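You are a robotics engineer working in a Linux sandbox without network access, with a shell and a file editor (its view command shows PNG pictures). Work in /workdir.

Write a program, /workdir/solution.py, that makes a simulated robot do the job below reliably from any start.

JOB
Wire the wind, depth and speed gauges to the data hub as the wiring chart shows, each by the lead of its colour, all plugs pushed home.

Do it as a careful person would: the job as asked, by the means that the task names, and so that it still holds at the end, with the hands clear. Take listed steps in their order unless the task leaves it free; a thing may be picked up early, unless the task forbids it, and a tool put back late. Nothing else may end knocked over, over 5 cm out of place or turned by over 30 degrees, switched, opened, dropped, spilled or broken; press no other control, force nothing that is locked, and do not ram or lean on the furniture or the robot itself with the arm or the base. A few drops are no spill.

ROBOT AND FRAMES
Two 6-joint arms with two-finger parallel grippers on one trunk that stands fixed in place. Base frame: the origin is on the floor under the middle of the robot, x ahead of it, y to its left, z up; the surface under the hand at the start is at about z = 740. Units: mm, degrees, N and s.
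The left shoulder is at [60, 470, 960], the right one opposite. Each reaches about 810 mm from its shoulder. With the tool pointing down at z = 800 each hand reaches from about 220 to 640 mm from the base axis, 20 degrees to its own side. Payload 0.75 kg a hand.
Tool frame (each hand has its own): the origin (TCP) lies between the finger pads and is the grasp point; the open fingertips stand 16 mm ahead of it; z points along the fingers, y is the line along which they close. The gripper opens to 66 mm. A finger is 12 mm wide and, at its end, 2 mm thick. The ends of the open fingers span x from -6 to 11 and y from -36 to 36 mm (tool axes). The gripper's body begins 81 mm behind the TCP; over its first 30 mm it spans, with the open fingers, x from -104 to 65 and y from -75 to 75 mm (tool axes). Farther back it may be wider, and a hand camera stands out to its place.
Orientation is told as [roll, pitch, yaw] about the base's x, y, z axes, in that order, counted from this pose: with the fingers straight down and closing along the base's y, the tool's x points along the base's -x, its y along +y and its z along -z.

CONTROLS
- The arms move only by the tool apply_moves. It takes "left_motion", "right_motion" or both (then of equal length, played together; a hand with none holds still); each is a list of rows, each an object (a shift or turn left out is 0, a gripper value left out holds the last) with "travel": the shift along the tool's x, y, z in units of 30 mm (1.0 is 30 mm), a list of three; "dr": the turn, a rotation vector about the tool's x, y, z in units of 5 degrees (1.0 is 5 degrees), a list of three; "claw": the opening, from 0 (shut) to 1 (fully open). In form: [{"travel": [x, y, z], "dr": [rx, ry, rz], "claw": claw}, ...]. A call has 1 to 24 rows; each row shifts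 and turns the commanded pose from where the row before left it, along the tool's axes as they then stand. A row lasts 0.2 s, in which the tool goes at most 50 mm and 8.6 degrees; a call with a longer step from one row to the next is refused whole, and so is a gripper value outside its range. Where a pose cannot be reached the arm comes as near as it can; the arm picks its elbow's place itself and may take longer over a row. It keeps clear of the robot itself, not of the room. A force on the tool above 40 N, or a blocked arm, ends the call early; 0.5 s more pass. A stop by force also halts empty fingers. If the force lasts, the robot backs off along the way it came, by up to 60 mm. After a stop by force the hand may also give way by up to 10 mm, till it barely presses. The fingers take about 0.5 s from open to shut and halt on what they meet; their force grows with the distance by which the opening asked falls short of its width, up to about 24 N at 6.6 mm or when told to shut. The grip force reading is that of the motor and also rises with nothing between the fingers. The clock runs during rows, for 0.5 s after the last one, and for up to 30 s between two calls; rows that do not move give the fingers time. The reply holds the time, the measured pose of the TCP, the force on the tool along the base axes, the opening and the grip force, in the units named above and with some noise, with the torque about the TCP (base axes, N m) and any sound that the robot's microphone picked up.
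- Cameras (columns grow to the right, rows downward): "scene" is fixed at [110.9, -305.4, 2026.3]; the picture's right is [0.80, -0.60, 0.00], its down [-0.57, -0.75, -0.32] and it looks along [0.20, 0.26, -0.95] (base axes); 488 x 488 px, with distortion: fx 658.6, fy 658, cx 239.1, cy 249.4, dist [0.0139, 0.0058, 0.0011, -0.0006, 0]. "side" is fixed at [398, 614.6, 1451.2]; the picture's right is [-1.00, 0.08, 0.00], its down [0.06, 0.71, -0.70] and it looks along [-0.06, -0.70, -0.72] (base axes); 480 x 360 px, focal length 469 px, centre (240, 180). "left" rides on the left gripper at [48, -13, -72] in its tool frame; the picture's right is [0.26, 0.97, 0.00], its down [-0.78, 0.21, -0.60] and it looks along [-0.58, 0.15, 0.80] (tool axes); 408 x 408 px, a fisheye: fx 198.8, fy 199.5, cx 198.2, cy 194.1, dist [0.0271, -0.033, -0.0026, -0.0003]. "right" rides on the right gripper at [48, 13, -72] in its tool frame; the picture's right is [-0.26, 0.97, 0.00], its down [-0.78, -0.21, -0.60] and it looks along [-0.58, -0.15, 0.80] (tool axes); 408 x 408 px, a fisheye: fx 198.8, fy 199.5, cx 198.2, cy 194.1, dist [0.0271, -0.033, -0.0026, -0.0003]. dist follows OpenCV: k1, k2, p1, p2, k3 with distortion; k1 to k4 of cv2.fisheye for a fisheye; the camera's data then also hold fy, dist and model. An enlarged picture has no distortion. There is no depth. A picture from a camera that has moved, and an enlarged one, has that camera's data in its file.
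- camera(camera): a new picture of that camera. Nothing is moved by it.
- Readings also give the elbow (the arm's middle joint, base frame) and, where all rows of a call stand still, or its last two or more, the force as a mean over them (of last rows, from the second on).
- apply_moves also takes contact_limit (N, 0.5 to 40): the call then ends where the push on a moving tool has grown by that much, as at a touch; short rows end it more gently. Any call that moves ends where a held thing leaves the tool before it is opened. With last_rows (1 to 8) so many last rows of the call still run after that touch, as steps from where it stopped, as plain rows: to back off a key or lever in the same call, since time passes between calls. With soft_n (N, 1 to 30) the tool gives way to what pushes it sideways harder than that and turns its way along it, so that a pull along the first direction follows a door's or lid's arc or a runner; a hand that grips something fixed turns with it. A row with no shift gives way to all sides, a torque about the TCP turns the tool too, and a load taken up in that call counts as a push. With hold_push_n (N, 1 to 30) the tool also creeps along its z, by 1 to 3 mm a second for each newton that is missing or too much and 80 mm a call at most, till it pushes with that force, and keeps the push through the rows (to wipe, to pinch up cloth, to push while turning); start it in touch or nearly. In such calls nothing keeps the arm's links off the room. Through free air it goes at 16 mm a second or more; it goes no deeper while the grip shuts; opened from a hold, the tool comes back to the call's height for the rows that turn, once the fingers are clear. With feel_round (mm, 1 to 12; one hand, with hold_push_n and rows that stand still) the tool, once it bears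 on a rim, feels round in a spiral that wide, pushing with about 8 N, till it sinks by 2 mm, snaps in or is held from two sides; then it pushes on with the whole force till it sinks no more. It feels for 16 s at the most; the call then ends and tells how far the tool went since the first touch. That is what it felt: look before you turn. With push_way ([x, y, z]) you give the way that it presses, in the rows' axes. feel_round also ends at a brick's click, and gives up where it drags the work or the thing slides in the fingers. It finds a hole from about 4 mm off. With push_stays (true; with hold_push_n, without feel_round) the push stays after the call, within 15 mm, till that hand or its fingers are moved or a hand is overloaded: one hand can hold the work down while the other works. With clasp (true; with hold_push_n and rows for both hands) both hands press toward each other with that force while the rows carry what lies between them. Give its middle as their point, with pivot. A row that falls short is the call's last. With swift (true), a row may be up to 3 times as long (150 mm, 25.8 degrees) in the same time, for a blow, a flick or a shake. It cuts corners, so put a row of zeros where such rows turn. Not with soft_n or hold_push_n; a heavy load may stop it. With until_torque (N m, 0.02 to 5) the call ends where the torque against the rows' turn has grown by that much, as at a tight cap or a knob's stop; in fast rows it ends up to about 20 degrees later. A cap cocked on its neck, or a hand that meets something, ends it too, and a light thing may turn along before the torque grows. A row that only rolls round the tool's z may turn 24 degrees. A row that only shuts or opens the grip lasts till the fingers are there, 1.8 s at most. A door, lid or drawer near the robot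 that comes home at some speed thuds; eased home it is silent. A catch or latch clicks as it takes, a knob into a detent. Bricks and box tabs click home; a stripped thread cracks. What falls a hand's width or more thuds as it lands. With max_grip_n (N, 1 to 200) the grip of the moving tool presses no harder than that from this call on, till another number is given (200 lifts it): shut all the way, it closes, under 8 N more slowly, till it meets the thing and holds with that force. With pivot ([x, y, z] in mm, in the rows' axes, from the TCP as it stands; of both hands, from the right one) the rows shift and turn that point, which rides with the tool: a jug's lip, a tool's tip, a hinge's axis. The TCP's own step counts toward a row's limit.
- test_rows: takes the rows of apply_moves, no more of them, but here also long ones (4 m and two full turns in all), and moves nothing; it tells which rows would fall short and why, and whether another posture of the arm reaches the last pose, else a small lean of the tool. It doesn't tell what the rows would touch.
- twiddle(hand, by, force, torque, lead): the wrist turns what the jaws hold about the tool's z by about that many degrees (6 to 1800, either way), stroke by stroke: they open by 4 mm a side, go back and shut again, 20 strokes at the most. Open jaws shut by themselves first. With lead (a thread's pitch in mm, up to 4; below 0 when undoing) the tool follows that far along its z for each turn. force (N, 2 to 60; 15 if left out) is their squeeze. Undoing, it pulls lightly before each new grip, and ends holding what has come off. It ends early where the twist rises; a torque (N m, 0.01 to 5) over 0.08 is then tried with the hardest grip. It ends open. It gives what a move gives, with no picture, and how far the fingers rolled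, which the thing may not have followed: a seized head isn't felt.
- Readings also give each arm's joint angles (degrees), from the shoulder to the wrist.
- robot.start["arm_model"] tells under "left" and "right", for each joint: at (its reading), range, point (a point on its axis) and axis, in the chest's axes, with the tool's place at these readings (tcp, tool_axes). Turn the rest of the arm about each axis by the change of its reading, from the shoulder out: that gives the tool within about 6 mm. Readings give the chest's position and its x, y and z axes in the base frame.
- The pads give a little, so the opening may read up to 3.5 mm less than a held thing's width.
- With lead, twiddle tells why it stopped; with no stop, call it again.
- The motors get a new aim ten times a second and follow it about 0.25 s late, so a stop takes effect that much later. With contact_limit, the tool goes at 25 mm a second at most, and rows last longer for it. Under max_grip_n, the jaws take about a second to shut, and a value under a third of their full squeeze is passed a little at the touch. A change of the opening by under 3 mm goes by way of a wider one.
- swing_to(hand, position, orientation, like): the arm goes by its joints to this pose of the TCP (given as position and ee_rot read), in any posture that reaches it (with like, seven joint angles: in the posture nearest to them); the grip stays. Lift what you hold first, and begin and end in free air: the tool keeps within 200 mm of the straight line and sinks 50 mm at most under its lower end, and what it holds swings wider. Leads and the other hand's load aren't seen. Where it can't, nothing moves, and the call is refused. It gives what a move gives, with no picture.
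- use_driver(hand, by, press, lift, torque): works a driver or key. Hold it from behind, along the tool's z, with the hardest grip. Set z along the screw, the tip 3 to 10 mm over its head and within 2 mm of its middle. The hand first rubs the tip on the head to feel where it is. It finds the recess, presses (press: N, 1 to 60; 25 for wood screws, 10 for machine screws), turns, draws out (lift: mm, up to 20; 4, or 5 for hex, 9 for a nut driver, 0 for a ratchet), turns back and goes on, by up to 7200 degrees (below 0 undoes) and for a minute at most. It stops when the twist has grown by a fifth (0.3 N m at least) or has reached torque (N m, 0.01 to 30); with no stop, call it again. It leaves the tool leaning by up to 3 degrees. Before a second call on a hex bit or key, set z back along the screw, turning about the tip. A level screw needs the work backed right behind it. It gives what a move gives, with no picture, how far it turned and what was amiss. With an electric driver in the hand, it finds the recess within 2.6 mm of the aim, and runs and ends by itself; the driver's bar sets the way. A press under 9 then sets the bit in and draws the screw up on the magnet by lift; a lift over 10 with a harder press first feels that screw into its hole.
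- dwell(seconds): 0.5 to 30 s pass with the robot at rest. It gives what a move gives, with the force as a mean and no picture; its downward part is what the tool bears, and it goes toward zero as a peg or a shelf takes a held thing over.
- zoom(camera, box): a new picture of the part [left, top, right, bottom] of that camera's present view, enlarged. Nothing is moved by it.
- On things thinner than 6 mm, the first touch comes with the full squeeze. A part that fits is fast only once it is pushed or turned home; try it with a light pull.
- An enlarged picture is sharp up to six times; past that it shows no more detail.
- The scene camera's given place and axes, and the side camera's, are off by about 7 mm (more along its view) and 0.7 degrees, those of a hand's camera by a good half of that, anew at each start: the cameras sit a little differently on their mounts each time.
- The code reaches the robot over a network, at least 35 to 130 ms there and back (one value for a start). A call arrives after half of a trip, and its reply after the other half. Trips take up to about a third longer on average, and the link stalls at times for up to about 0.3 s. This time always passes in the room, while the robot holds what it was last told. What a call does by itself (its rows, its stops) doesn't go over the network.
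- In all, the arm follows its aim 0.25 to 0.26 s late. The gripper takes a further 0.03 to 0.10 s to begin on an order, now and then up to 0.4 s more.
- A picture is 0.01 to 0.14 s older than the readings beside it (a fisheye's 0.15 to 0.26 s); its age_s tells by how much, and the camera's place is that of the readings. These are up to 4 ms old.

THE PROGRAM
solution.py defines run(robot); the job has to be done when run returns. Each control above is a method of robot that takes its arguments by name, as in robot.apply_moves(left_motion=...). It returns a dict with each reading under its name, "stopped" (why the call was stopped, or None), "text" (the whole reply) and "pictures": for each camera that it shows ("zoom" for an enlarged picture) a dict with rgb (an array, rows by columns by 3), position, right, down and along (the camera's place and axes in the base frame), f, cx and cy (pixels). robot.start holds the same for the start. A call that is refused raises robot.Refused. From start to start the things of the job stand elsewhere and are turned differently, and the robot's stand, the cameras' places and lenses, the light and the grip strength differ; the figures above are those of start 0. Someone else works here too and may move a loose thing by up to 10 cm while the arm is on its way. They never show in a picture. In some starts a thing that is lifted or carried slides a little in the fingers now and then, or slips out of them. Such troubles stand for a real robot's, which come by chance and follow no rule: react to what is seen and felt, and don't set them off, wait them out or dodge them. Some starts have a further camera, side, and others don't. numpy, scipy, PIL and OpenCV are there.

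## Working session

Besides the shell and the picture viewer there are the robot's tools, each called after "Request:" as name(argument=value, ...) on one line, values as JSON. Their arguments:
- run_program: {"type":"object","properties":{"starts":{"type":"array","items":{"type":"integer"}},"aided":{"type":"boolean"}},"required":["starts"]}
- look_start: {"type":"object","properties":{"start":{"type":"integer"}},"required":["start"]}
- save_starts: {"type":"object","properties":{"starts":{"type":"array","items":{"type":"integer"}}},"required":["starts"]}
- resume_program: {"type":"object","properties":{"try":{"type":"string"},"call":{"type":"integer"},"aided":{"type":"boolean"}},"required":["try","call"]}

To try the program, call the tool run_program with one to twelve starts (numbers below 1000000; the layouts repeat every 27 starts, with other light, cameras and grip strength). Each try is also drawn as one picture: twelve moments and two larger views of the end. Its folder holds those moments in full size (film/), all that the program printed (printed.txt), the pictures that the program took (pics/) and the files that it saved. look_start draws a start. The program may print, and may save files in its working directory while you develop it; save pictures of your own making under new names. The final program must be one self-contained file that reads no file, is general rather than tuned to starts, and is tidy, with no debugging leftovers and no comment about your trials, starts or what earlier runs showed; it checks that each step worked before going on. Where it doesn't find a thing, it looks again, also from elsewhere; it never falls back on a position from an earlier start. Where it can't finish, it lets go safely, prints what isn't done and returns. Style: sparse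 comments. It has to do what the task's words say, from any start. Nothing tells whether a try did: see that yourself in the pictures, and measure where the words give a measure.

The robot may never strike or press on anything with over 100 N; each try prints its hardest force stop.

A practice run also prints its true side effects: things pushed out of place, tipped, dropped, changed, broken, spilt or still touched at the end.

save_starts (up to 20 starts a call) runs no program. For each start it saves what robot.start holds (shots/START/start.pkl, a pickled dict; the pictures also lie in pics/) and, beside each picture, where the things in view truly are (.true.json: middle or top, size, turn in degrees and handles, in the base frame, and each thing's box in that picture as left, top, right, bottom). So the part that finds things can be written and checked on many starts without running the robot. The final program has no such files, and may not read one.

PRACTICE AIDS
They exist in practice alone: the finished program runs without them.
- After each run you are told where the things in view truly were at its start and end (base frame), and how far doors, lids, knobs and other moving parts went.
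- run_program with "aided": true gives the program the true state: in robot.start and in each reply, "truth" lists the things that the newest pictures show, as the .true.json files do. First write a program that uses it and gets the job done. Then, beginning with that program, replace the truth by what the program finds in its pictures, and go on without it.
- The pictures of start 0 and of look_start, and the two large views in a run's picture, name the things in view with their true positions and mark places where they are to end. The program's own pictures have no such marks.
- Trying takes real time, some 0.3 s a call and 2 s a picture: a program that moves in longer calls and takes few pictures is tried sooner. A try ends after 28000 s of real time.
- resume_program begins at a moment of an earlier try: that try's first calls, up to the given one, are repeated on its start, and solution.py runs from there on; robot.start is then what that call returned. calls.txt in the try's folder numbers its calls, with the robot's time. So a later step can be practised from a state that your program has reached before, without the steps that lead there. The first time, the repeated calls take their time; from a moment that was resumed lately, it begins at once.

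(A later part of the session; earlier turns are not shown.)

```bash
cd /workdir && wc -l dev/p*.py && cat dev/p3_job.py
```

```text
  584 dev/p1_core.py
  266 dev/p2_arm.py
  658 dev/p3_job.py
   13 dev/plot.py
   65 dev/plugfit.py
 1586 total


# ---------------------------------------------------------------- grips

def tool_pose(position, heading=0.0, pitch=0.0):
    return pose(position, turn([0, 0, heading]) @ turn([0, -pitch, 0]) @ TOOL_DOWN)


def grip_pose(pitch, heading=0.0):
    """The tool's pose in the frame of a plug that it grips from above."""
    return tool_pose([GRIP_X, 0, 1 - PLUG_HALF], heading, pitch) @ pose(-FINGERTIP)


GRIP_X = -19.0
STAND_OFF = 35.0
WIDEST_GAP = 2.2
MOST_STEPS = 30
PLUG_WIDTHS = (13.0, 17.5)
CABLE_WIDTHS = (0.8, 4.8)
PLUGGING_GRIPS = (grip_pose(25), grip_pose(16))
MOVING_GRIPS = (grip_pose(15), grip_pose(0), grip_pose(25), grip_pose(0, 180), grip_pose(20, 180), grip_pose(-12))
HAND_CORNERS = np.array([[x, y, -81] for x in (-104, -20, 65) for y in (-70, 0, 70)] + [[60, 0, -60]], float)
FINGER_ZONE = plane_grid([GRIP_X - 10, -18, 0], [1.5, 0, 0], [0, 1, 0], (15, 37)).reshape(-1, 3)
FREE_WIDTH = (-320.0, 235.0)  # of the counter before the panel, in the panel's frame
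LYING = PLUG_HALF - SOCKET_HEIGHT
COUNTER_HALVES = [cube([-110, y, 0], [200, 175, 40]) for y in (135, -175)]
CHART_LOOKOUTS = ((230, 110, 310, 53), (190, 100, 270, 57), (270, 130, 330, 52))
COUNTER_LOOKOUTS = ((300, 165, 360, 31), (280, 210, 390, 30))

# A place to grip a lead: a plug's pose, or a like one on its cable, so far behind the plug.
Handle = namedtuple("Handle", "cost pose behind opening")
# How to move a plug; without a place to put it down, it goes into its socket.
Plan = namedtuple("Plan", "hand handle grip place")


def middle_of(plug):
    return apply(plug, PLUG_MIDDLE)


def distance(first, second):
    return np.linalg.norm(middle_of(first) - middle_of(second))


def loop_depth(span):
    """How far a lead's loop reaches back from two plugs that lie so far apart."""
    return np.sqrt(np.maximum(CABLE_LENGTH ** 2 - 1.7 * span ** 2, 0)) / 2 - SLEEVE_END[0]


def lying_plug(middle, heading):
    return level_pose(middle, heading) @ pose(-PLUG_MIDDLE)


# ---------------------------------------------------------------- the job

class Job:
    def __init__(self, robot):
        self.robot = robot
        self.hands = [Hand(robot, side) for side in ("left", "right")]
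        self.camera = None  # the fixed camera that shows the panel
        self.camera_shift = np.eye(4)
        self.panel = None
        self.top = None
        self.edge = None  # the counter's front edge, along the panel's x
        self.wiring = {}  # socket: colour
        self.order = []
        self.gaps = {}  # socket: how far the plug in it seems to stand out
        self.snapped = {}  # socket: the widest gap with which its plug still counts as home
        self.loose = {}  # colour: the poses of the plugs on the counter
        self.misses = []  # hands and places where a grip failed
        self.jams = []  # hands and sockets where plugging in failed
        self.rests = {colour: [] for colour in COLOURS}  # where plugs were put down on their way
        self.clearings = 0
        self.held = None  # the pose of the held plug in the tool's frame

    def socket(self, y, roll=0.0):
        return self.panel @ pose([0, y, 0], turn([roll, 0, 0]))

    def local(self, points):
        return apply(inv(self.panel), points)

    def sockets(self, colour):
        return sorted(y for y, wanted in self.wiring.items() if wanted == colour)

    def open_sockets(self, colour):
        return [y for y in self.sockets(colour) if y not in self.gaps]

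    def anchors(self, colour):
        return [self.socket(y) for y in self.sockets(colour) if y in self.gaps]

    def is_home(self, y):
        return self.gaps.get(y, np.inf) < self.snapped.get(y, -np.inf)

    def park(self, hand, aside=470, height=1020):
        rest = tool_pose([330, aside * hand.sign, height], pitch=(height - 1020) / 5)
        if np.linalg.norm(hand.pose[:3, 3] - rest[:3, 3]) > 40:
            rise = max(TABLE_Z + 160 - hand.pose[2, 3], 0)
            hand.move(pose(rise * (UP + 0.5 * unit(rest[:3, 3] - hand.pose[:3, 3]) * [1, 1, 0])) @ hand.pose, rest)

    # Looking

    def fixed_view(self, points):
        """An enlarged picture of the points from the fixed camera."""
        box = View(self.robot.start["pictures"][self.camera], self.camera_shift).box(points)
        return View(self.robot.zoom(camera=self.camera, box=box)["pictures"]["zoom"], self.camera_shift)

    def find_panel(self):
        """The panel's pose; its known height sets the fixed camera's right."""
        for rest in ((470, 1020), (200, 1140), (330, 1140)):
            self.clear_view(*rest)
            for self.camera in [name for name in ("scene", "side") if name in self.robot.start["pictures"]]:
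                view = self.fixed_view(cube([540, 0, TABLE_Z + 80], [150, 450, 40]))
                rough = spot_panel(view, pose([500, 50, TABLE_Z + SOCKET_HEIGHT]), (140, 240))
                if rough is None:
                    continue
                views = [self.fixed_view(apply(rough, half)) for half in COUNTER_HALVES]
                panel, share = fit_displays(views, rough, rough @ pose([40, -50, 50]), [10, 10, 12, 0.01, 0.01, 3])
                if share > 0.7:
                    self.camera_shift = pose((TABLE_Z + SOCKET_HEIGHT - panel[2, 3]) * UP)
                    return self.camera_shift @ panel
        raise Trouble("the gauges aren't to be seen")

    def hand_view(self, hand, back, aside, height, pitch):
        """A picture from a hand held high, with its camera level."""
        station = self.panel @ tool_pose([-back, aside * hand.sign - 40, height], pitch=pitch)
        try:
            hand.move(station @ level_pose([0, 0, 0], 90 - heading_of(hand.mount)), opening=8, rest=3)
            return hand.look_down(self.panel)
        finally:
            self.clear_view()

    def read_chart(self):
        for station in CHART_LOOKOUTS:
            for hand in self.hands:
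                with suppress(Trouble):
                    return read_wiring(self.hand_view(hand, *station), self.panel)
        return read_wiring(self.fixed_view(apply(self.panel, cube([120, -50, 110], [110, 260, 100]))), self.panel)

    def overviews(self):
        """Ways to get pictures of the counter's two halves, the handiest first."""
        eye = View(self.robot.start["pictures"][self.camera]).eye
        if unit(eye - apply(self.panel, [-120, -50, LYING]))[2] > 0.89:
            yield lambda: [self.fixed_view(apply(self.panel, half)) for half in COUNTER_HALVES]
        for station in COUNTER_LOOKOUTS:
            yield lambda: [self.hand_view(hand, *station) for hand in self.hands]

    def gap(self, views, y):
        """How far the plug in a socket stands out from home; None if there is none."""
        half, colour = int(y < -20), self.wiring[y]
        plug, share = fit_plug(views[half], colour, self.socket(y), [4, 2, 0.1, 0.1, 2, 2], (5, 3, 3))
        gap, aside, _ = PLUG_MIDDLE - apply(inv(self.socket(y)), middle_of(plug))
        body, _ = views[half].sample(apply(plug, plane_grid([-28, -4, 0], [2, 0, 0], [0, 2, 0], (12, 5))))
        filled = colour_masks(body / self.top.whites[half])[colour].mean()
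        return gap if filled + share > (0.7 if y in self.snapped else 1.3) and gap < 8 and abs(aside) < 4 else None

    def loose_plugs(self, colour):
        """The plugs of a colour that lie on the counter, as many as it has open sockets."""
        sights = [(eye, unit(middle_of(anchor) - eye)) for anchor in self.anchors(colour) for eye in self.top.eyes]
        plugs = []
        for score, plug in self.top.plugs(colour):
            seated = any(np.linalg.norm(np.cross(middle_of(plug) - eye, sight)) < 12 for eye, sight in sights)
            among_other_things = not FREE_WIDTH[0] < self.local(middle_of(plug))[1] < FREE_WIDTH[1]
            if not seated and score > (0.62 if among_other_things else 0.45):
                plugs.append(plug)
        return plugs[:len(self.open_sockets(colour))]

    def take_stock(self, views):
        """Finds the plugs in the sockets and on the counter; tells whether all of them showed."""
        self.top = TopView(views, self.panel @ pose([-160, -20, LYING]), (175, 345))
        self.edge = self.local(apply(self.top.frame, [self.top.front_edge(), 0, 0]))[0]
        self.gaps = {y: gap for y in self.wiring if (gap := self.gap(views, y)) is not None}
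        self.loose = {colour: self.loose_plugs(colour) if self.open_sockets(colour) else [] for colour in COLOURS}
        return len(self.gaps) + sum(map(len, self.loose.values())) == len(self.wiring)

    def survey(self):
        """Takes stock, and again from elsewhere while a plug is missing."""
        self.top = None
        for overview in self.overviews():
            with suppress(Trouble):
                if self.take_stock(overview()):
                    break
        if self.top is None:
            raise Trouble("the counter isn't to be seen")
        self.snapped = {y: gap for y, gap in self.snapped.items() if y in self.gaps}

    def hidden_plug(self, colour):
        """A plug that doesn't show is taken to be where its cable ends, and is drawn out by that."""
        for known in self.anchors(colour):
            path = self.top.follow(colour, known)
            if len(path) * CABLE_STEP > 120:
                plug = path[-1] @ level_pose([0, 0, 0], 180) @ pose(-SLEEVE_END)
                self.misses += [(hand, plug) for hand in self.hands] * 4
                return [plug]
        return []

    def prepare(self, hand):
        """Ties a hand's readings to its fingertips and to the panel."""
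        y = 95 if hand.sign > 0 else -137
        for back in (220, 245, 195):
            stations = [self.panel @ tool_pose([d - back, y + d, 70]) for d in (-20, 0, 20)]
            hand.move(raised(stations[0], 80), opening=FULL_OPENING)
            if hand.find_fingertips(stations):
                break
        for aside, back in ((0, 87), (-25, 110), (25, 130)):
            hand.move(self.panel @ tool_pose([-back, y + aside, 76], pitch=40), rest=3)
            if hand.find_sockets(self.panel, hand.look()):
                return
        raise Trouble(f"the {hand.side} hand doesn't see the sockets")

    # Planning

    def fits(self, hand, tool, margin=0.0):
        """Whether a hand can stand and hover there, clear of the panel and above what stands beside it."""
        x, y, z = apply(inv(self.panel) @ tool, HAND_CORNERS).T
        beside = (y < FREE_WIDTH[0]) | (y > FREE_WIDTH[1])
        needed = np.where(x > -15, np.clip(42 + 0.5 * x, 35, 80), np.where(beside, 24, -30))
        return bool(np.all(z > needed)) and hand.near(raised(tool, 55), margin - 10) and hand.ease(tool) > margin

    def ease_at(self, hand, grip, y, roll):
        return hand.ease(self.socket(y, roll) @ pose([3, 0, 0]) @ grip)

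    def roll_for(self, hand, grip, y):
        """The least roll about the pin with which a hand reaches a socket with room to push."""
        return max(-hand.sign * np.arange(0, 31, 5), key=lambda roll: min(self.ease_at(hand, grip, y, roll), 7))

    def takers(self, y, leeway):
        """The hands and grips that can plug into a socket, from the handiest to one worse by the leeway."""
        options = []
        for hand, (rank, grip) in product(self.hands, enumerate(PLUGGING_GRIPS)):
            roll = self.roll_for(hand, grip, y)
            if self.ease_at(hand, grip, y, roll) > 4:
                options.append((abs(roll) + 12 * rank + 25 * self.jams.count((hand, y)), hand, grip))
        if not options:
            raise Trouble("no hand reaches a socket")
        options.sort(key=lambda option: option[0])
        return [(hand, grip) for cost, hand, grip in options if cost <= options[0][0] + leeway]

    def pairs(self, colour):
        """A lead's loose plugs with their sockets, in an order that neither crosses nor drags it."""
        plugs, sockets = self.loose[colour], self.open_sockets(colour)
        if len(plugs) < len(sockets):
            return [(plug, min(sockets, key=lambda y: distance(plug, self.socket(y)))) for plug in plugs]
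        left = sum((plug[:3, 1] for plug in plugs), self.panel[:3, 1])

        def rank(pair):
            ways = [(distance(plug, self.socket(pair[1])), plug is pair[0]) for plug in plugs]
            return sum(-way if own else 5 * max(way - CABLE_LENGTH, 0) for way, own in ways)

        return sorted(zip(sorted(plugs, key=lambda plug: middle_of(plug) @ left), sockets), key=rank)

    def clearance(self, colours, points):
        """How far points lie outside the loops that these leads are yet to form."""
        x, y, _ = np.moveaxis(self.local(points), -1, 0)
        least, corner = np.full(np.shape(x), np.inf), 55
        for colour in filter(self.open_sockets, colours):
            low, high = self.sockets(colour)
            beyond = np.stack([-x - loop_depth(high - low), np.maximum(low - y, y - high)]) + corner
            outside = np.linalg.norm(np.maximum(beyond, 0), axis=0) + np.minimum(beyond.max(0), 0) - corner
            least = np.minimum(least, outside)
        return least

    def in_the_way(self, order):
        """The loose plugs that a lead wired before theirs would cover or push off the counter, the longest way first."""
        tasks = []
        for rank, colour in enumerate(order):
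            for plug, y in self.pairs(colour):
                clearance = self.clearance(order[:rank], middle_of(plug))
                if clearance < (250 if self.local(middle_of(plug))[0] < self.edge + 20 else 28):
                    tasks.append((colour, plug, y))
        return sorted(tasks, key=lambda task: -distance(task[1], self.socket(task[2])))

    def best_order(self):
        """The order of the leads: few plugs in the way, and the long ways last."""
        ways = {colour: sum(distance(plug, self.socket(y)) for plug, y in self.pairs(colour)) for colour in self.loose}
        return min(permutations(sorted(ways)), key=lambda order: 250 * len(self.in_the_way(order))
                   - sum(rank * ways[colour] for rank, colour in enumerate(order)))

    def handle(self, colour, place, behind):
        """Rates a place to grip by the room that the fingers have there."""
        half = CABLE_HALF if behind else PLUG_HALF
        zone, beside = apply(place, FINGER_ZONE), np.abs(FINGER_ZONE[:, 1]) - half
        met = self.top.at(self.top.others(colour), zone) | self.top.at(self.top.masks[colour], zone) & (beside > 7)
        room = np.sort(np.append(beside[met], [10] * 4))[3]
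        x, y, _ = self.local(zone).T
        under = any(np.any((x > -60) & (np.abs(y - taken) < 14)) for taken in self.gaps)
        cost = 2 * max(8 - room, 0) + 20 * np.clip(3.5 - room, 0, 5) + 250 * under
        cost += 30 + 0.12 * behind if behind else 0
        return Handle(cost, place, behind, 2 * (half + np.clip(room - 1.5, 3, 6)))

    def handles(self, colour, plug):
        """Where to grip a plug or its cable, the best first."""
< truncated lines 297-360 >
...e a taker reaches it."""
        best = (100 + limit, None)
        for cost, place in self.resting_places(colour, plug, handle) if givers else []:
            if cost >= best[0]:
                break
            # A cable that hangs over the edge swings a freed plug round toward the panel.
            swung = lying_plug(middle_of(place), heading_of(place) / 3)
            if not all(any(self.fits(hand, lie @ grip, 6) for hand, grip in takers) for lie in (place, swung)):
                cost += 150 if urgent else 25
            goal = place @ pose([-handle.behind, 0, 0])
            for hand, grip in givers if cost < best[0] else []:
                if hand.near(raised(goal @ grip, 65), 0) and self.fits(hand, goal @ grip, 1):
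                    best = (cost, Plan(hand, handle, grip, goal))
                    break
        return best[1]

    def plan(self, colour, plug, y, aside, limit):
        """How to take a plug toward its socket with a grip that costs no more than the limit."""
        takers = self.takers(y, limit / 3.5 + 4 * len(self.rests[colour]))
        for handle in self.handles(colour, plug):
            failed = [hand for hand, place in self.misses if distance(place, handle.pose) < 40]
            hands = [hand for hand in self.hands if handle.cost + 45 * failed.count(hand) <= limit]
            direct = not aside and not handle.behind
            for hand, grip in takers if direct else []:
                if hand in hands and self.fits(hand, plug @ grip):
                    return Plan(hand, handle, grip, None)
            givers = [(hand, grip) for grip in MOVING_GRIPS for hand in hands if self.fits(hand, handle.pose @ grip)]
            if plan := self.relay(colour, plug, handle, givers, takers, direct, limit):
                return plan
        return None

    def tasks(self):
        """What could be done next, the best first: plug, socket, whether it only goes aside, dearest grip."""
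        for task in self.in_the_way(self.order) if self.clearings < 5 else []:
            yield *task, True, 70
        for colour in filter(self.open_sockets, self.order):
            self.loose[colour] = self.loose[colour] or self.hidden_plug(colour)
            for limit in (70, 140, 250, 400):
                for plug, y in self.pairs(colour):
                    yield colour, plug, y, False, limit

    # Handling

    def locate(self, hand, colour, plug, grip):
        """A lying plug's pose as the hand sees it from close above."""
        near = TopView([hand.look()], pose(middle_of(plug)), (70, 70)).plugs(colour)
        near = [seen for _, seen in near if distance(seen, plug) < 35]
        if not near:
            raise Trouble(f"the {colour} plug isn't where it was")
        plug = near[0]
        for _ in range(3):
            if not self.fits(hand, plug @ grip, -4):
                raise Trouble(f"the {colour} plug has moved out of reach")
            hand.move(raised(plug @ grip, 32), step=10, rest=2)
            view = hand.zoom(hand.box(apply(plug, cube([-20, 0, 0], [32, 16, 14]))))
            seen, share = fit_plug(view, colour, plug, [4, 4, 3, 3, 3, 8], (6, 4, 2, 1, 1))
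            if share < 0.45:
                raise Trouble(f"the {colour} plug isn't clearly to be seen")
            middle = middle_of(seen)
            middle[2] = max(middle[2], TABLE_Z + PLUG_HALF - 2)
            before, plug = plug, lying_plug(middle, heading_of(seen))
            if distance(before, plug) < 7 and abs(wrap(heading_of(before) - heading_of(plug))) < 10:
                break
        return plug

    def locate_cable(self, hand, colour, place):
        """A place on a cable as the hand sees it from close above."""
        point = place @ pose([GRIP_X, 0, CABLE_HALF - PLUG_HALF])
        near = TopView([hand.look()], pose(point[:3, 3]), (45, 45))
        shown = cv2.GaussianBlur(np.float32(near.masks[colour]), (0, 0), 1.2)
        line = np.outer(np.arange(-10, 11, 2), [1, 0, 0])
        options = [(aside, bend) for aside in range(-12, 13) for bend in range(-20, 21, 10)]
        scores = [near.at(shown, apply(point @ level_pose([0, aside, 0], bend), line)).mean() - 0.01 * abs(aside)
                  for aside, bend in options]
        if max(scores) < 0.35:
            raise Trouble(f"the {colour} cable isn't where it was")
        aside, bend = options[np.argmax(scores)]
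        return place @ level_pose([GRIP_X, aside, 0], bend) @ pose([-GRIP_X, 0, 0])

    def close_on(self, hand, place, grip, widths):
        hand.move(raised(place @ grip, 18), step=6)
        hand.move(place @ grip, step=4, way=-UP)
        hand.move(hand.pose)
        hand.grip(0)
        if not widths[0] < hand.width < widths[1]:
            raise Trouble(f"the fingers closed to {hand.width} mm")
        self.held = inv(grip)

    def pick(self, hand, colour, handle, grip):
        above = pose([0, 15 * hand.sign, 140]) @ handle.pose @ grip
        hand.move(above, raised(handle.pose @ grip, 55), opening=APPROACH_OPENING, rest=2)
        if handle.behind:
            place, widths = raised(self.locate_cable(hand, colour, handle.pose), -4), CABLE_WIDTHS
        else:
            place, widths = self.locate(hand, colour, handle.pose, grip), PLUG_WIDTHS
        if handle.opening < APPROACH_OPENING:
            hand.grip(handle.opening)
        self.close_on(hand, place, grip, widths)
        back = np.clip(self.local(hand.pose[:3, 3])[0] + 65, 0, 20)
        hand.move(pose(30 * UP - back * self.panel[:3, 0]) @ hand.pose, step=8, rest=2)

    def carry(self, hand, goal):
        """Takes the held plug over the other leads to a pose."""
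        ends = [hand.pose @ self.held, goal]
        height = TABLE_Z + SOCKET_HEIGHT + 30
        stations = [raised(end, max(height - end[2, 3], 0)) for end in ends] + [goal]
        hand.move(*[station @ inv(self.held) for station in stations], step=15, rest=2)

    def let_go(self, hand):
        hand.move(hand.pose)
        hand.grip(APPROACH_OPENING)
        away = np.cross(np.cross(hand.pose[:3, 1], UP), hand.pose[:3, 1])
        self.held = None
        hand.move(pose(55 * away) @ hand.pose, step=10)

    def put_down(self, hand, place):
        self.carry(hand, raised(place, 12))
        hand.move(raised(place, 1.5) @ inv(self.held), step=4, way=-UP)
        self.let_go(hand)

    def pin_tip(self, hand, socket):
        """Where the held plug's pin ends, in the socket's frame."""
        return apply(inv(socket) @ hand.pose @ self.held, [PIN_LENGTH, 0, 0])

    def aim(self, socket, depth, aside=(0, 0)):
        """The tool's pose that brings the pin's end to a depth in the socket."""
        return socket @ pose([depth - PIN_LENGTH, *aside]) @ inv(self.held)

    def sight(self, hand, y, reaches):
        """Measures the socket and the held plug with the same camera; tells how well the ring showed."""
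        plug = hand.pose @ self.held
        points = np.vstack([apply(plug, cube([-20, 0, 0], [22, 11, 11])),
                            apply(self.socket(y), cube([0, 0, 0], [0, 13, 13]))])
        views = [hand.look(), hand.zoom(hand.box(points))]
        shares = hand.sight_panel(self.panel, views, [3, 3, 3, 1, 1, 1], reaches)
        plug, share = fit_plug(views[1], self.wiring[y], hand.pose @ self.held, [4, 1.5, 3, 2, 8, 2], (6, 4, 2, 1, 1))
        if share < 0.45:
            raise Trouble(f"the {self.wiring[y]} plug isn't in the fingers as it should be")
        self.held = inv(hand.pose) @ plug
        return shares[y]

    def seek_ring(self, hand, y, socket):
        """Shifts the plug about before the panel until the socket's ring shows between the fingers."""
        tilt, shift = hand.tilt, hand.shift
        for up, aside in product((0, 8, -8), (0, 10, -10)):
            hand.tilt, hand.shift = tilt, shift + self.panel[:3, :3] @ [0, aside, up]
            hand.move(self.aim(socket, -STAND_OFF), step=6, rest=2)
            if self.sight(hand, y, (6, 4, 2, 1, 1)) > 0.45:
                return
        hand.tilt, hand.shift = tilt, shift
        raise Trouble("the socket isn't clearly to be seen")

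    def line_up(self, hand, y, socket):
        """Holds the plug straight before its socket, with the ring in sight."""
        for _ in range(4):
            if self.sight(hand, y, (6, 4, 2, 1, 1)) < 0.35:
                self.seek_ring(hand, y, socket)
            if np.linalg.norm(turn_vector((inv(hand.pose) @ self.aim(socket, 0))[:3, :3])) < 5:
                return
            hand.move(self.aim(socket, -STAND_OFF), step=6, rest=2)
        raise Trouble("the plug doesn't come straight before its socket")

    def enter(self, hand, socket, aside):
        """Nudges the pin into the socket's mouth."""
        for _ in range(3):
            hand.move(self.aim(socket, -3, aside), step=1.5)
            if np.linalg.norm(self.pin_tip(hand, socket)[1:] - aside) < 1.4:
                break
            hand.move(self.aim(socket, -12, aside), step=3)
            hand.move(self.aim(socket, -7, aside), step=1.5)
        for _ in range(3):
            hand.move(self.aim(socket, 4.5, aside), step=1.0, way=socket[:3, 0])
            tip = self.pin_tip(hand, socket)
            if tip[0] > 2.2 or np.linalg.norm(tip[1:] - aside) > 2.2:
                break
        return tip[0] > 2.2

    def push_home(self, hand, socket):
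        """Pushes harder and harder; tells whether the plug snapped in."""
        for force in (4, 9, 13, 17, 22, 27):
            tip = self.pin_tip(hand, socket)
            if hand.heard_snap or np.linalg.norm(tip[1:]) > 4:
                break
            goal = self.aim(socket, max(tip[0], PIN_LENGTH), tip[1:] / 2)
            hand.move(goal, step=1.0, rest=3, way=socket[:3, 0], force=force)
        hand.move(hand.pose, rest=2)
        return hand.heard_snap

    def plug_in(self, hand, y, grip):
        socket = self.socket(y, self.roll_for(hand, grip, y))
        self.carry(hand, socket @ pose([-STAND_OFF - PIN_LENGTH, 0, 0]))
        for aside in np.array([(0, 0), (0, 0), (0, -1.3), (0, 1.3), (1.3, 0), (-1.3, 0)]):
            self.line_up(hand, y, socket)
            socket = self.socket(y, self.roll_for(hand, inv(self.held), y))
            hand.move(self.aim(socket, -10), step=4, rest=2)
            self.sight(hand, y, (3, 2, 1, 1))
            if self.enter(hand, socket, aside) and self.push_home(hand, socket):
                return self.let_go(hand)
            hand.move(self.aim(socket, -10), self.aim(socket, -STAND_OFF), step=3, rest=2)
        raise Trouble(f"the {self.wiring[y]} plug doesn't go home")

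    def push_again(self, hand, y, grip):
        """Grips a plug that seems to stand proud of its socket and pushes it home."""
        socket = self.socket(y, self.roll_for(hand, grip, y))
        plug = socket @ pose([-self.gaps[y], 0, 0])
        stations = raised(pose([-50, 0, 0]) @ plug @ grip, 100), raised(pose([-20, 0, 0]) @ plug @ grip, 35)
        hand.move(*stations, opening=APPROACH_OPENING, rest=3)
        hand.sight_panel(self.panel, [hand.look()], [4, 4, 4, 1, 1, 1], (5, 3, 2, 1, 1))
        self.close_on(hand, plug, grip, PLUG_WIDTHS)
        self.sight(hand, y, (2, 1, 1))
        if not self.push_home(hand, socket):
            self.sight(hand, y, (2, 1, 1))
            if y not in self.snapped or self.pin_tip(hand, socket)[0] < PIN_LENGTH - WIDEST_GAP:
                raise Trouble(f"the {self.wiring[y]} plug doesn't go home")
            self.snapped[y] = self.gaps[y] + 1
        self.let_go(hand)

    def recover(self, hand):
        """Puts down what the hand may hold, and takes the hand up."""
        if self.held is not None and hand.width > 1 and not hand.heard_snap:
            plug = inv(self.panel) @ hand.pose @ self.held
            back = self.panel @ pose([min(-80 - plug[0, 3], 0), 0, 0])
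            place = back @ level_pose([*plug[:2, 3], LYING + 2], heading_of(plug))
            self.held, held = None, self.held
            hand.move(back @ plug @ inv(held), place @ inv(held), step=6)
        self.let_go(hand)

    def step(self):
        """Does the next thing that can be done."""
        for y in self.gaps:
            if not self.is_home(y):
                hand, grip = self.takers(y, 0)[0]
                return self.seat(self.push_again, hand, y, grip)
        for colour, plug, y, aside, limit in self.tasks():
            if plan := self.plan(colour, plug, y, aside, limit):
                break
        else:
            raise Trouble("no hand can get at a loose plug")
        hand, handle, grip, place = plan
        self.clearings += aside
        if not self.attempt(hand, lambda: self.pick(hand, colour, handle, grip)):
            self.misses.append((hand, handle.pose))
        elif place is not None:
            self.rests[colour] += [] if aside else [place]
            self.attempt(hand, lambda: self.put_down(hand, place))
        else:
            self.seat(self.plug_in, hand, y, grip)

    def seat(self, action, hand, y, grip):
        """Runs an action that is to get a plug home, and notes how it went."""
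        if not self.attempt(hand, lambda: action(hand, y, grip)):
            self.jams.append((hand, y))
        if hand.heard_snap:
            self.snapped.setdefault(y, WIDEST_GAP)

    def attempt(self, hand, action):
        """Runs an action; if it fails, leaves the hand empty and clear."""
        hand.heard_snap = False
        try:
            action()
            return True
        except Trouble:
            try:
                self.recover(hand)
            except Trouble:
                self.held = None
                hand.retreat()
            return False

    def clear_view(self, *rest):
        for hand in self.hands:
            if not any(self.attempt(hand, lambda: self.park(hand, *rest)) for _ in range(3)):
                raise Trouble(f"the {hand.side} arm doesn't get out of the way")

    def work(self):
        self.panel = self.find_panel()
        for hand in self.hands:
            self.clear_view()
            if not any(self.attempt(hand, lambda: self.prepare(hand)) for _ in range(2)):
                raise Trouble(f"the {hand.side} hand doesn't see the sockets")
        self.clear_view()
        self.wiring = self.read_chart()
        self.survey()
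        self.order = self.best_order()
        for _ in range(MOST_STEPS):
            if all(map(self.is_home, self.wiring)):
                return
            self.step()
            self.clear_view()
            self.survey()


def run(robot):
    job = Job(robot)
    try:
        job.work()
    except Trouble as trouble:
        print(f"Gave up: {trouble}.")
        with suppress(Trouble):
            job.clear_view()
    if not job.wiring:
        print("Not done: no lead is plugged in.")
    for y, colour in job.wiring.items():
        if not job.is_home(y):
            print(f"Not done: the {colour} lead isn't home in {'the hub' if y in HUB_SOCKETS else 'its gauge'}.")
```

```bash
cd /workdir && sed -n 293,364p dev/p3_job.py
```

```text
            behind = count * CABLE_STEP + GRIP_X - SLEEVE_END[0]
            handles.append(self.handle(colour, point @ pose([-GRIP_X, 0, 0]), behind))
        return sorted(handles, key=lambda handle: handle.cost)

    def swept(self, colours):
        """What lies inside these leads' loose loops, as a picture; it would be dragged along."""
        picture = np.zeros(self.top.source.shape, np.uint8)
        for colour in colours:
            points = [point[:3, 3] for plug in self.loose[colour] for point in [plug] + self.top.follow(colour, plug)]
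            if points:
                cv2.fillConvexPoly(picture, cv2.convexHull(self.top.cells(np.array(points))[:, ::-1].copy()), 1)
        return picture

    def shove(self, colour, plug, partner, middles):
        """How far a lead's loop would push other plugs toward the counter's edge, with its plug put at these places."""
        end, ends = self.local(middle_of(partner)), self.local(np.vstack([middle_of(plug), middles]))
        bights = (ends[:, 0] + end[0]) / 2 - loop_depth(np.linalg.norm(ends - end, axis=1))
        pushed = np.zeros(len(middles))
        for other in [other for name in COLOURS if name != colour for other in self.loose[name]]:
            x, y, _ = self.local(middle_of(other))
            behind = np.abs(2 * y - ends[1:, 1] - end[1]) < np.abs(ends[1:, 1] - end[1]) + 60
            pushed += behind * np.maximum(bights[0] - bights[1:] - max(x - self.edge - 70, 0), 0)
        return pushed

    def resting_places(self, colour, plug, handle):
        """Places on the counter where a plug could be put down, as (cost, pose), the best first."""
        taken = cv2.morphologyEx(np.uint8(self.top.masks[colour]), cv2.MORPH_OPEN, np.ones((7, 7))) > 0
        taken &= np.linalg.norm(self.top.grid - middle_of(plug), axis=2) > 22
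        room = cv2.distanceTransform(np.uint8(~(taken | self.top.others(colour))), cv2.DIST_L2, 5) * self.top.CELL
        earlier = self.order[:self.order.index(colour)]

        # A plug drawn by its cable trails, and so points back to where it lay.
        x, y, heading = np.mgrid[-280:-69:10, -265:201:15, -90:91:181 if handle.behind else 15].reshape(3, -1)
        middles = apply(self.panel, np.stack([x, y, np.full(len(x), LYING)], 1))
        back = middle_of(plug) - middles
        heading = np.degrees(np.arctan2(back[:, 1], back[:, 0])) if handle.behind else heading + heading_of(self.panel)
        ways = turn(np.outer(heading, UP))[:, :, 0]
        tails = middles - max(handle.behind, 60) * ways
        spines = middles[:, None] + ways[:, None] * np.array([22, 7, -3, -13, -28])[:, None]
        travel, turning = np.linalg.norm(back, axis=1), np.abs(wrap(heading - heading_of(handle.pose)))

        cost = -np.minimum((self.top.at(room, spines) + [15, 0, 0, 0, 10]).min(1), 35)
        cost += 0.04 * travel + 0.06 * np.abs(heading) + 0.04 * turning
        cost += 1.5 * np.maximum(50 - self.clearance(earlier, middles), 0)
        cost += 40 * self.top.at(self.swept(earlier), spines).max(1)
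        cost += 2 * np.maximum(self.edge + 35 - x, 0) + np.maximum(self.edge + 15 - self.local(tails)[:, 0], 0)
        for bight in self.top.follow(colour, plug)[:45][-1:]:
            cost += 25 * (1 - (unit(middles - bight[:3, 3]) * ways).sum(1))
        for partner in self.anchors(colour) + [other for other in self.loose[colour] if other is not plug]:
            cost += 0.12 * np.maximum(200 - np.linalg.norm(middles - middle_of(partner), axis=1), 0)
            cost += 2 * self.shove(colour, plug, partner, middles)
        for anchor in self.anchors(colour):
            taut = np.linalg.norm(tails - apply(anchor, SLEEVE_END), axis=1) + max(handle.behind, 60) + 30
            cost += 5 * np.maximum(taut - CABLE_LENGTH, 0)
        for used in self.rests[colour]:
            cost += 40 * (np.linalg.norm(middles - middle_of(used), axis=1) < 45)
        if handle.behind:
            cost += 2 * np.maximum(70 - travel, 0) + 0.5 * np.maximum(turning - 50, 0)
        return [(cost[k], lying_plug(middles[k], heading[k])) for k in cost.argsort()[:2500]]

    def relay(self, colour, plug, handle, givers, takers, urgent, limit):
        """The best hand, grip and place for putting a plug down, if it can be where a taker reaches it."""
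        best = (100 + limit, None)
        for cost, place in self.resting_places(colour, plug, handle) if givers else []:
            if cost >= best[0]:
                break
            # A cable that hangs over the edge swings a freed plug round toward the panel.
            swung = lying_plug(middle_of(place), heading_of(place) / 3)
            if not all(any(self.fits(hand, lie @ grip, 6) for hand, grip in takers) for lie in (place, swung)):
                cost += 150 if urgent else 25
            goal = place @ pose([-handle.behind, 0, 0])
            for hand, grip in givers if cost < best[0] else []:
```

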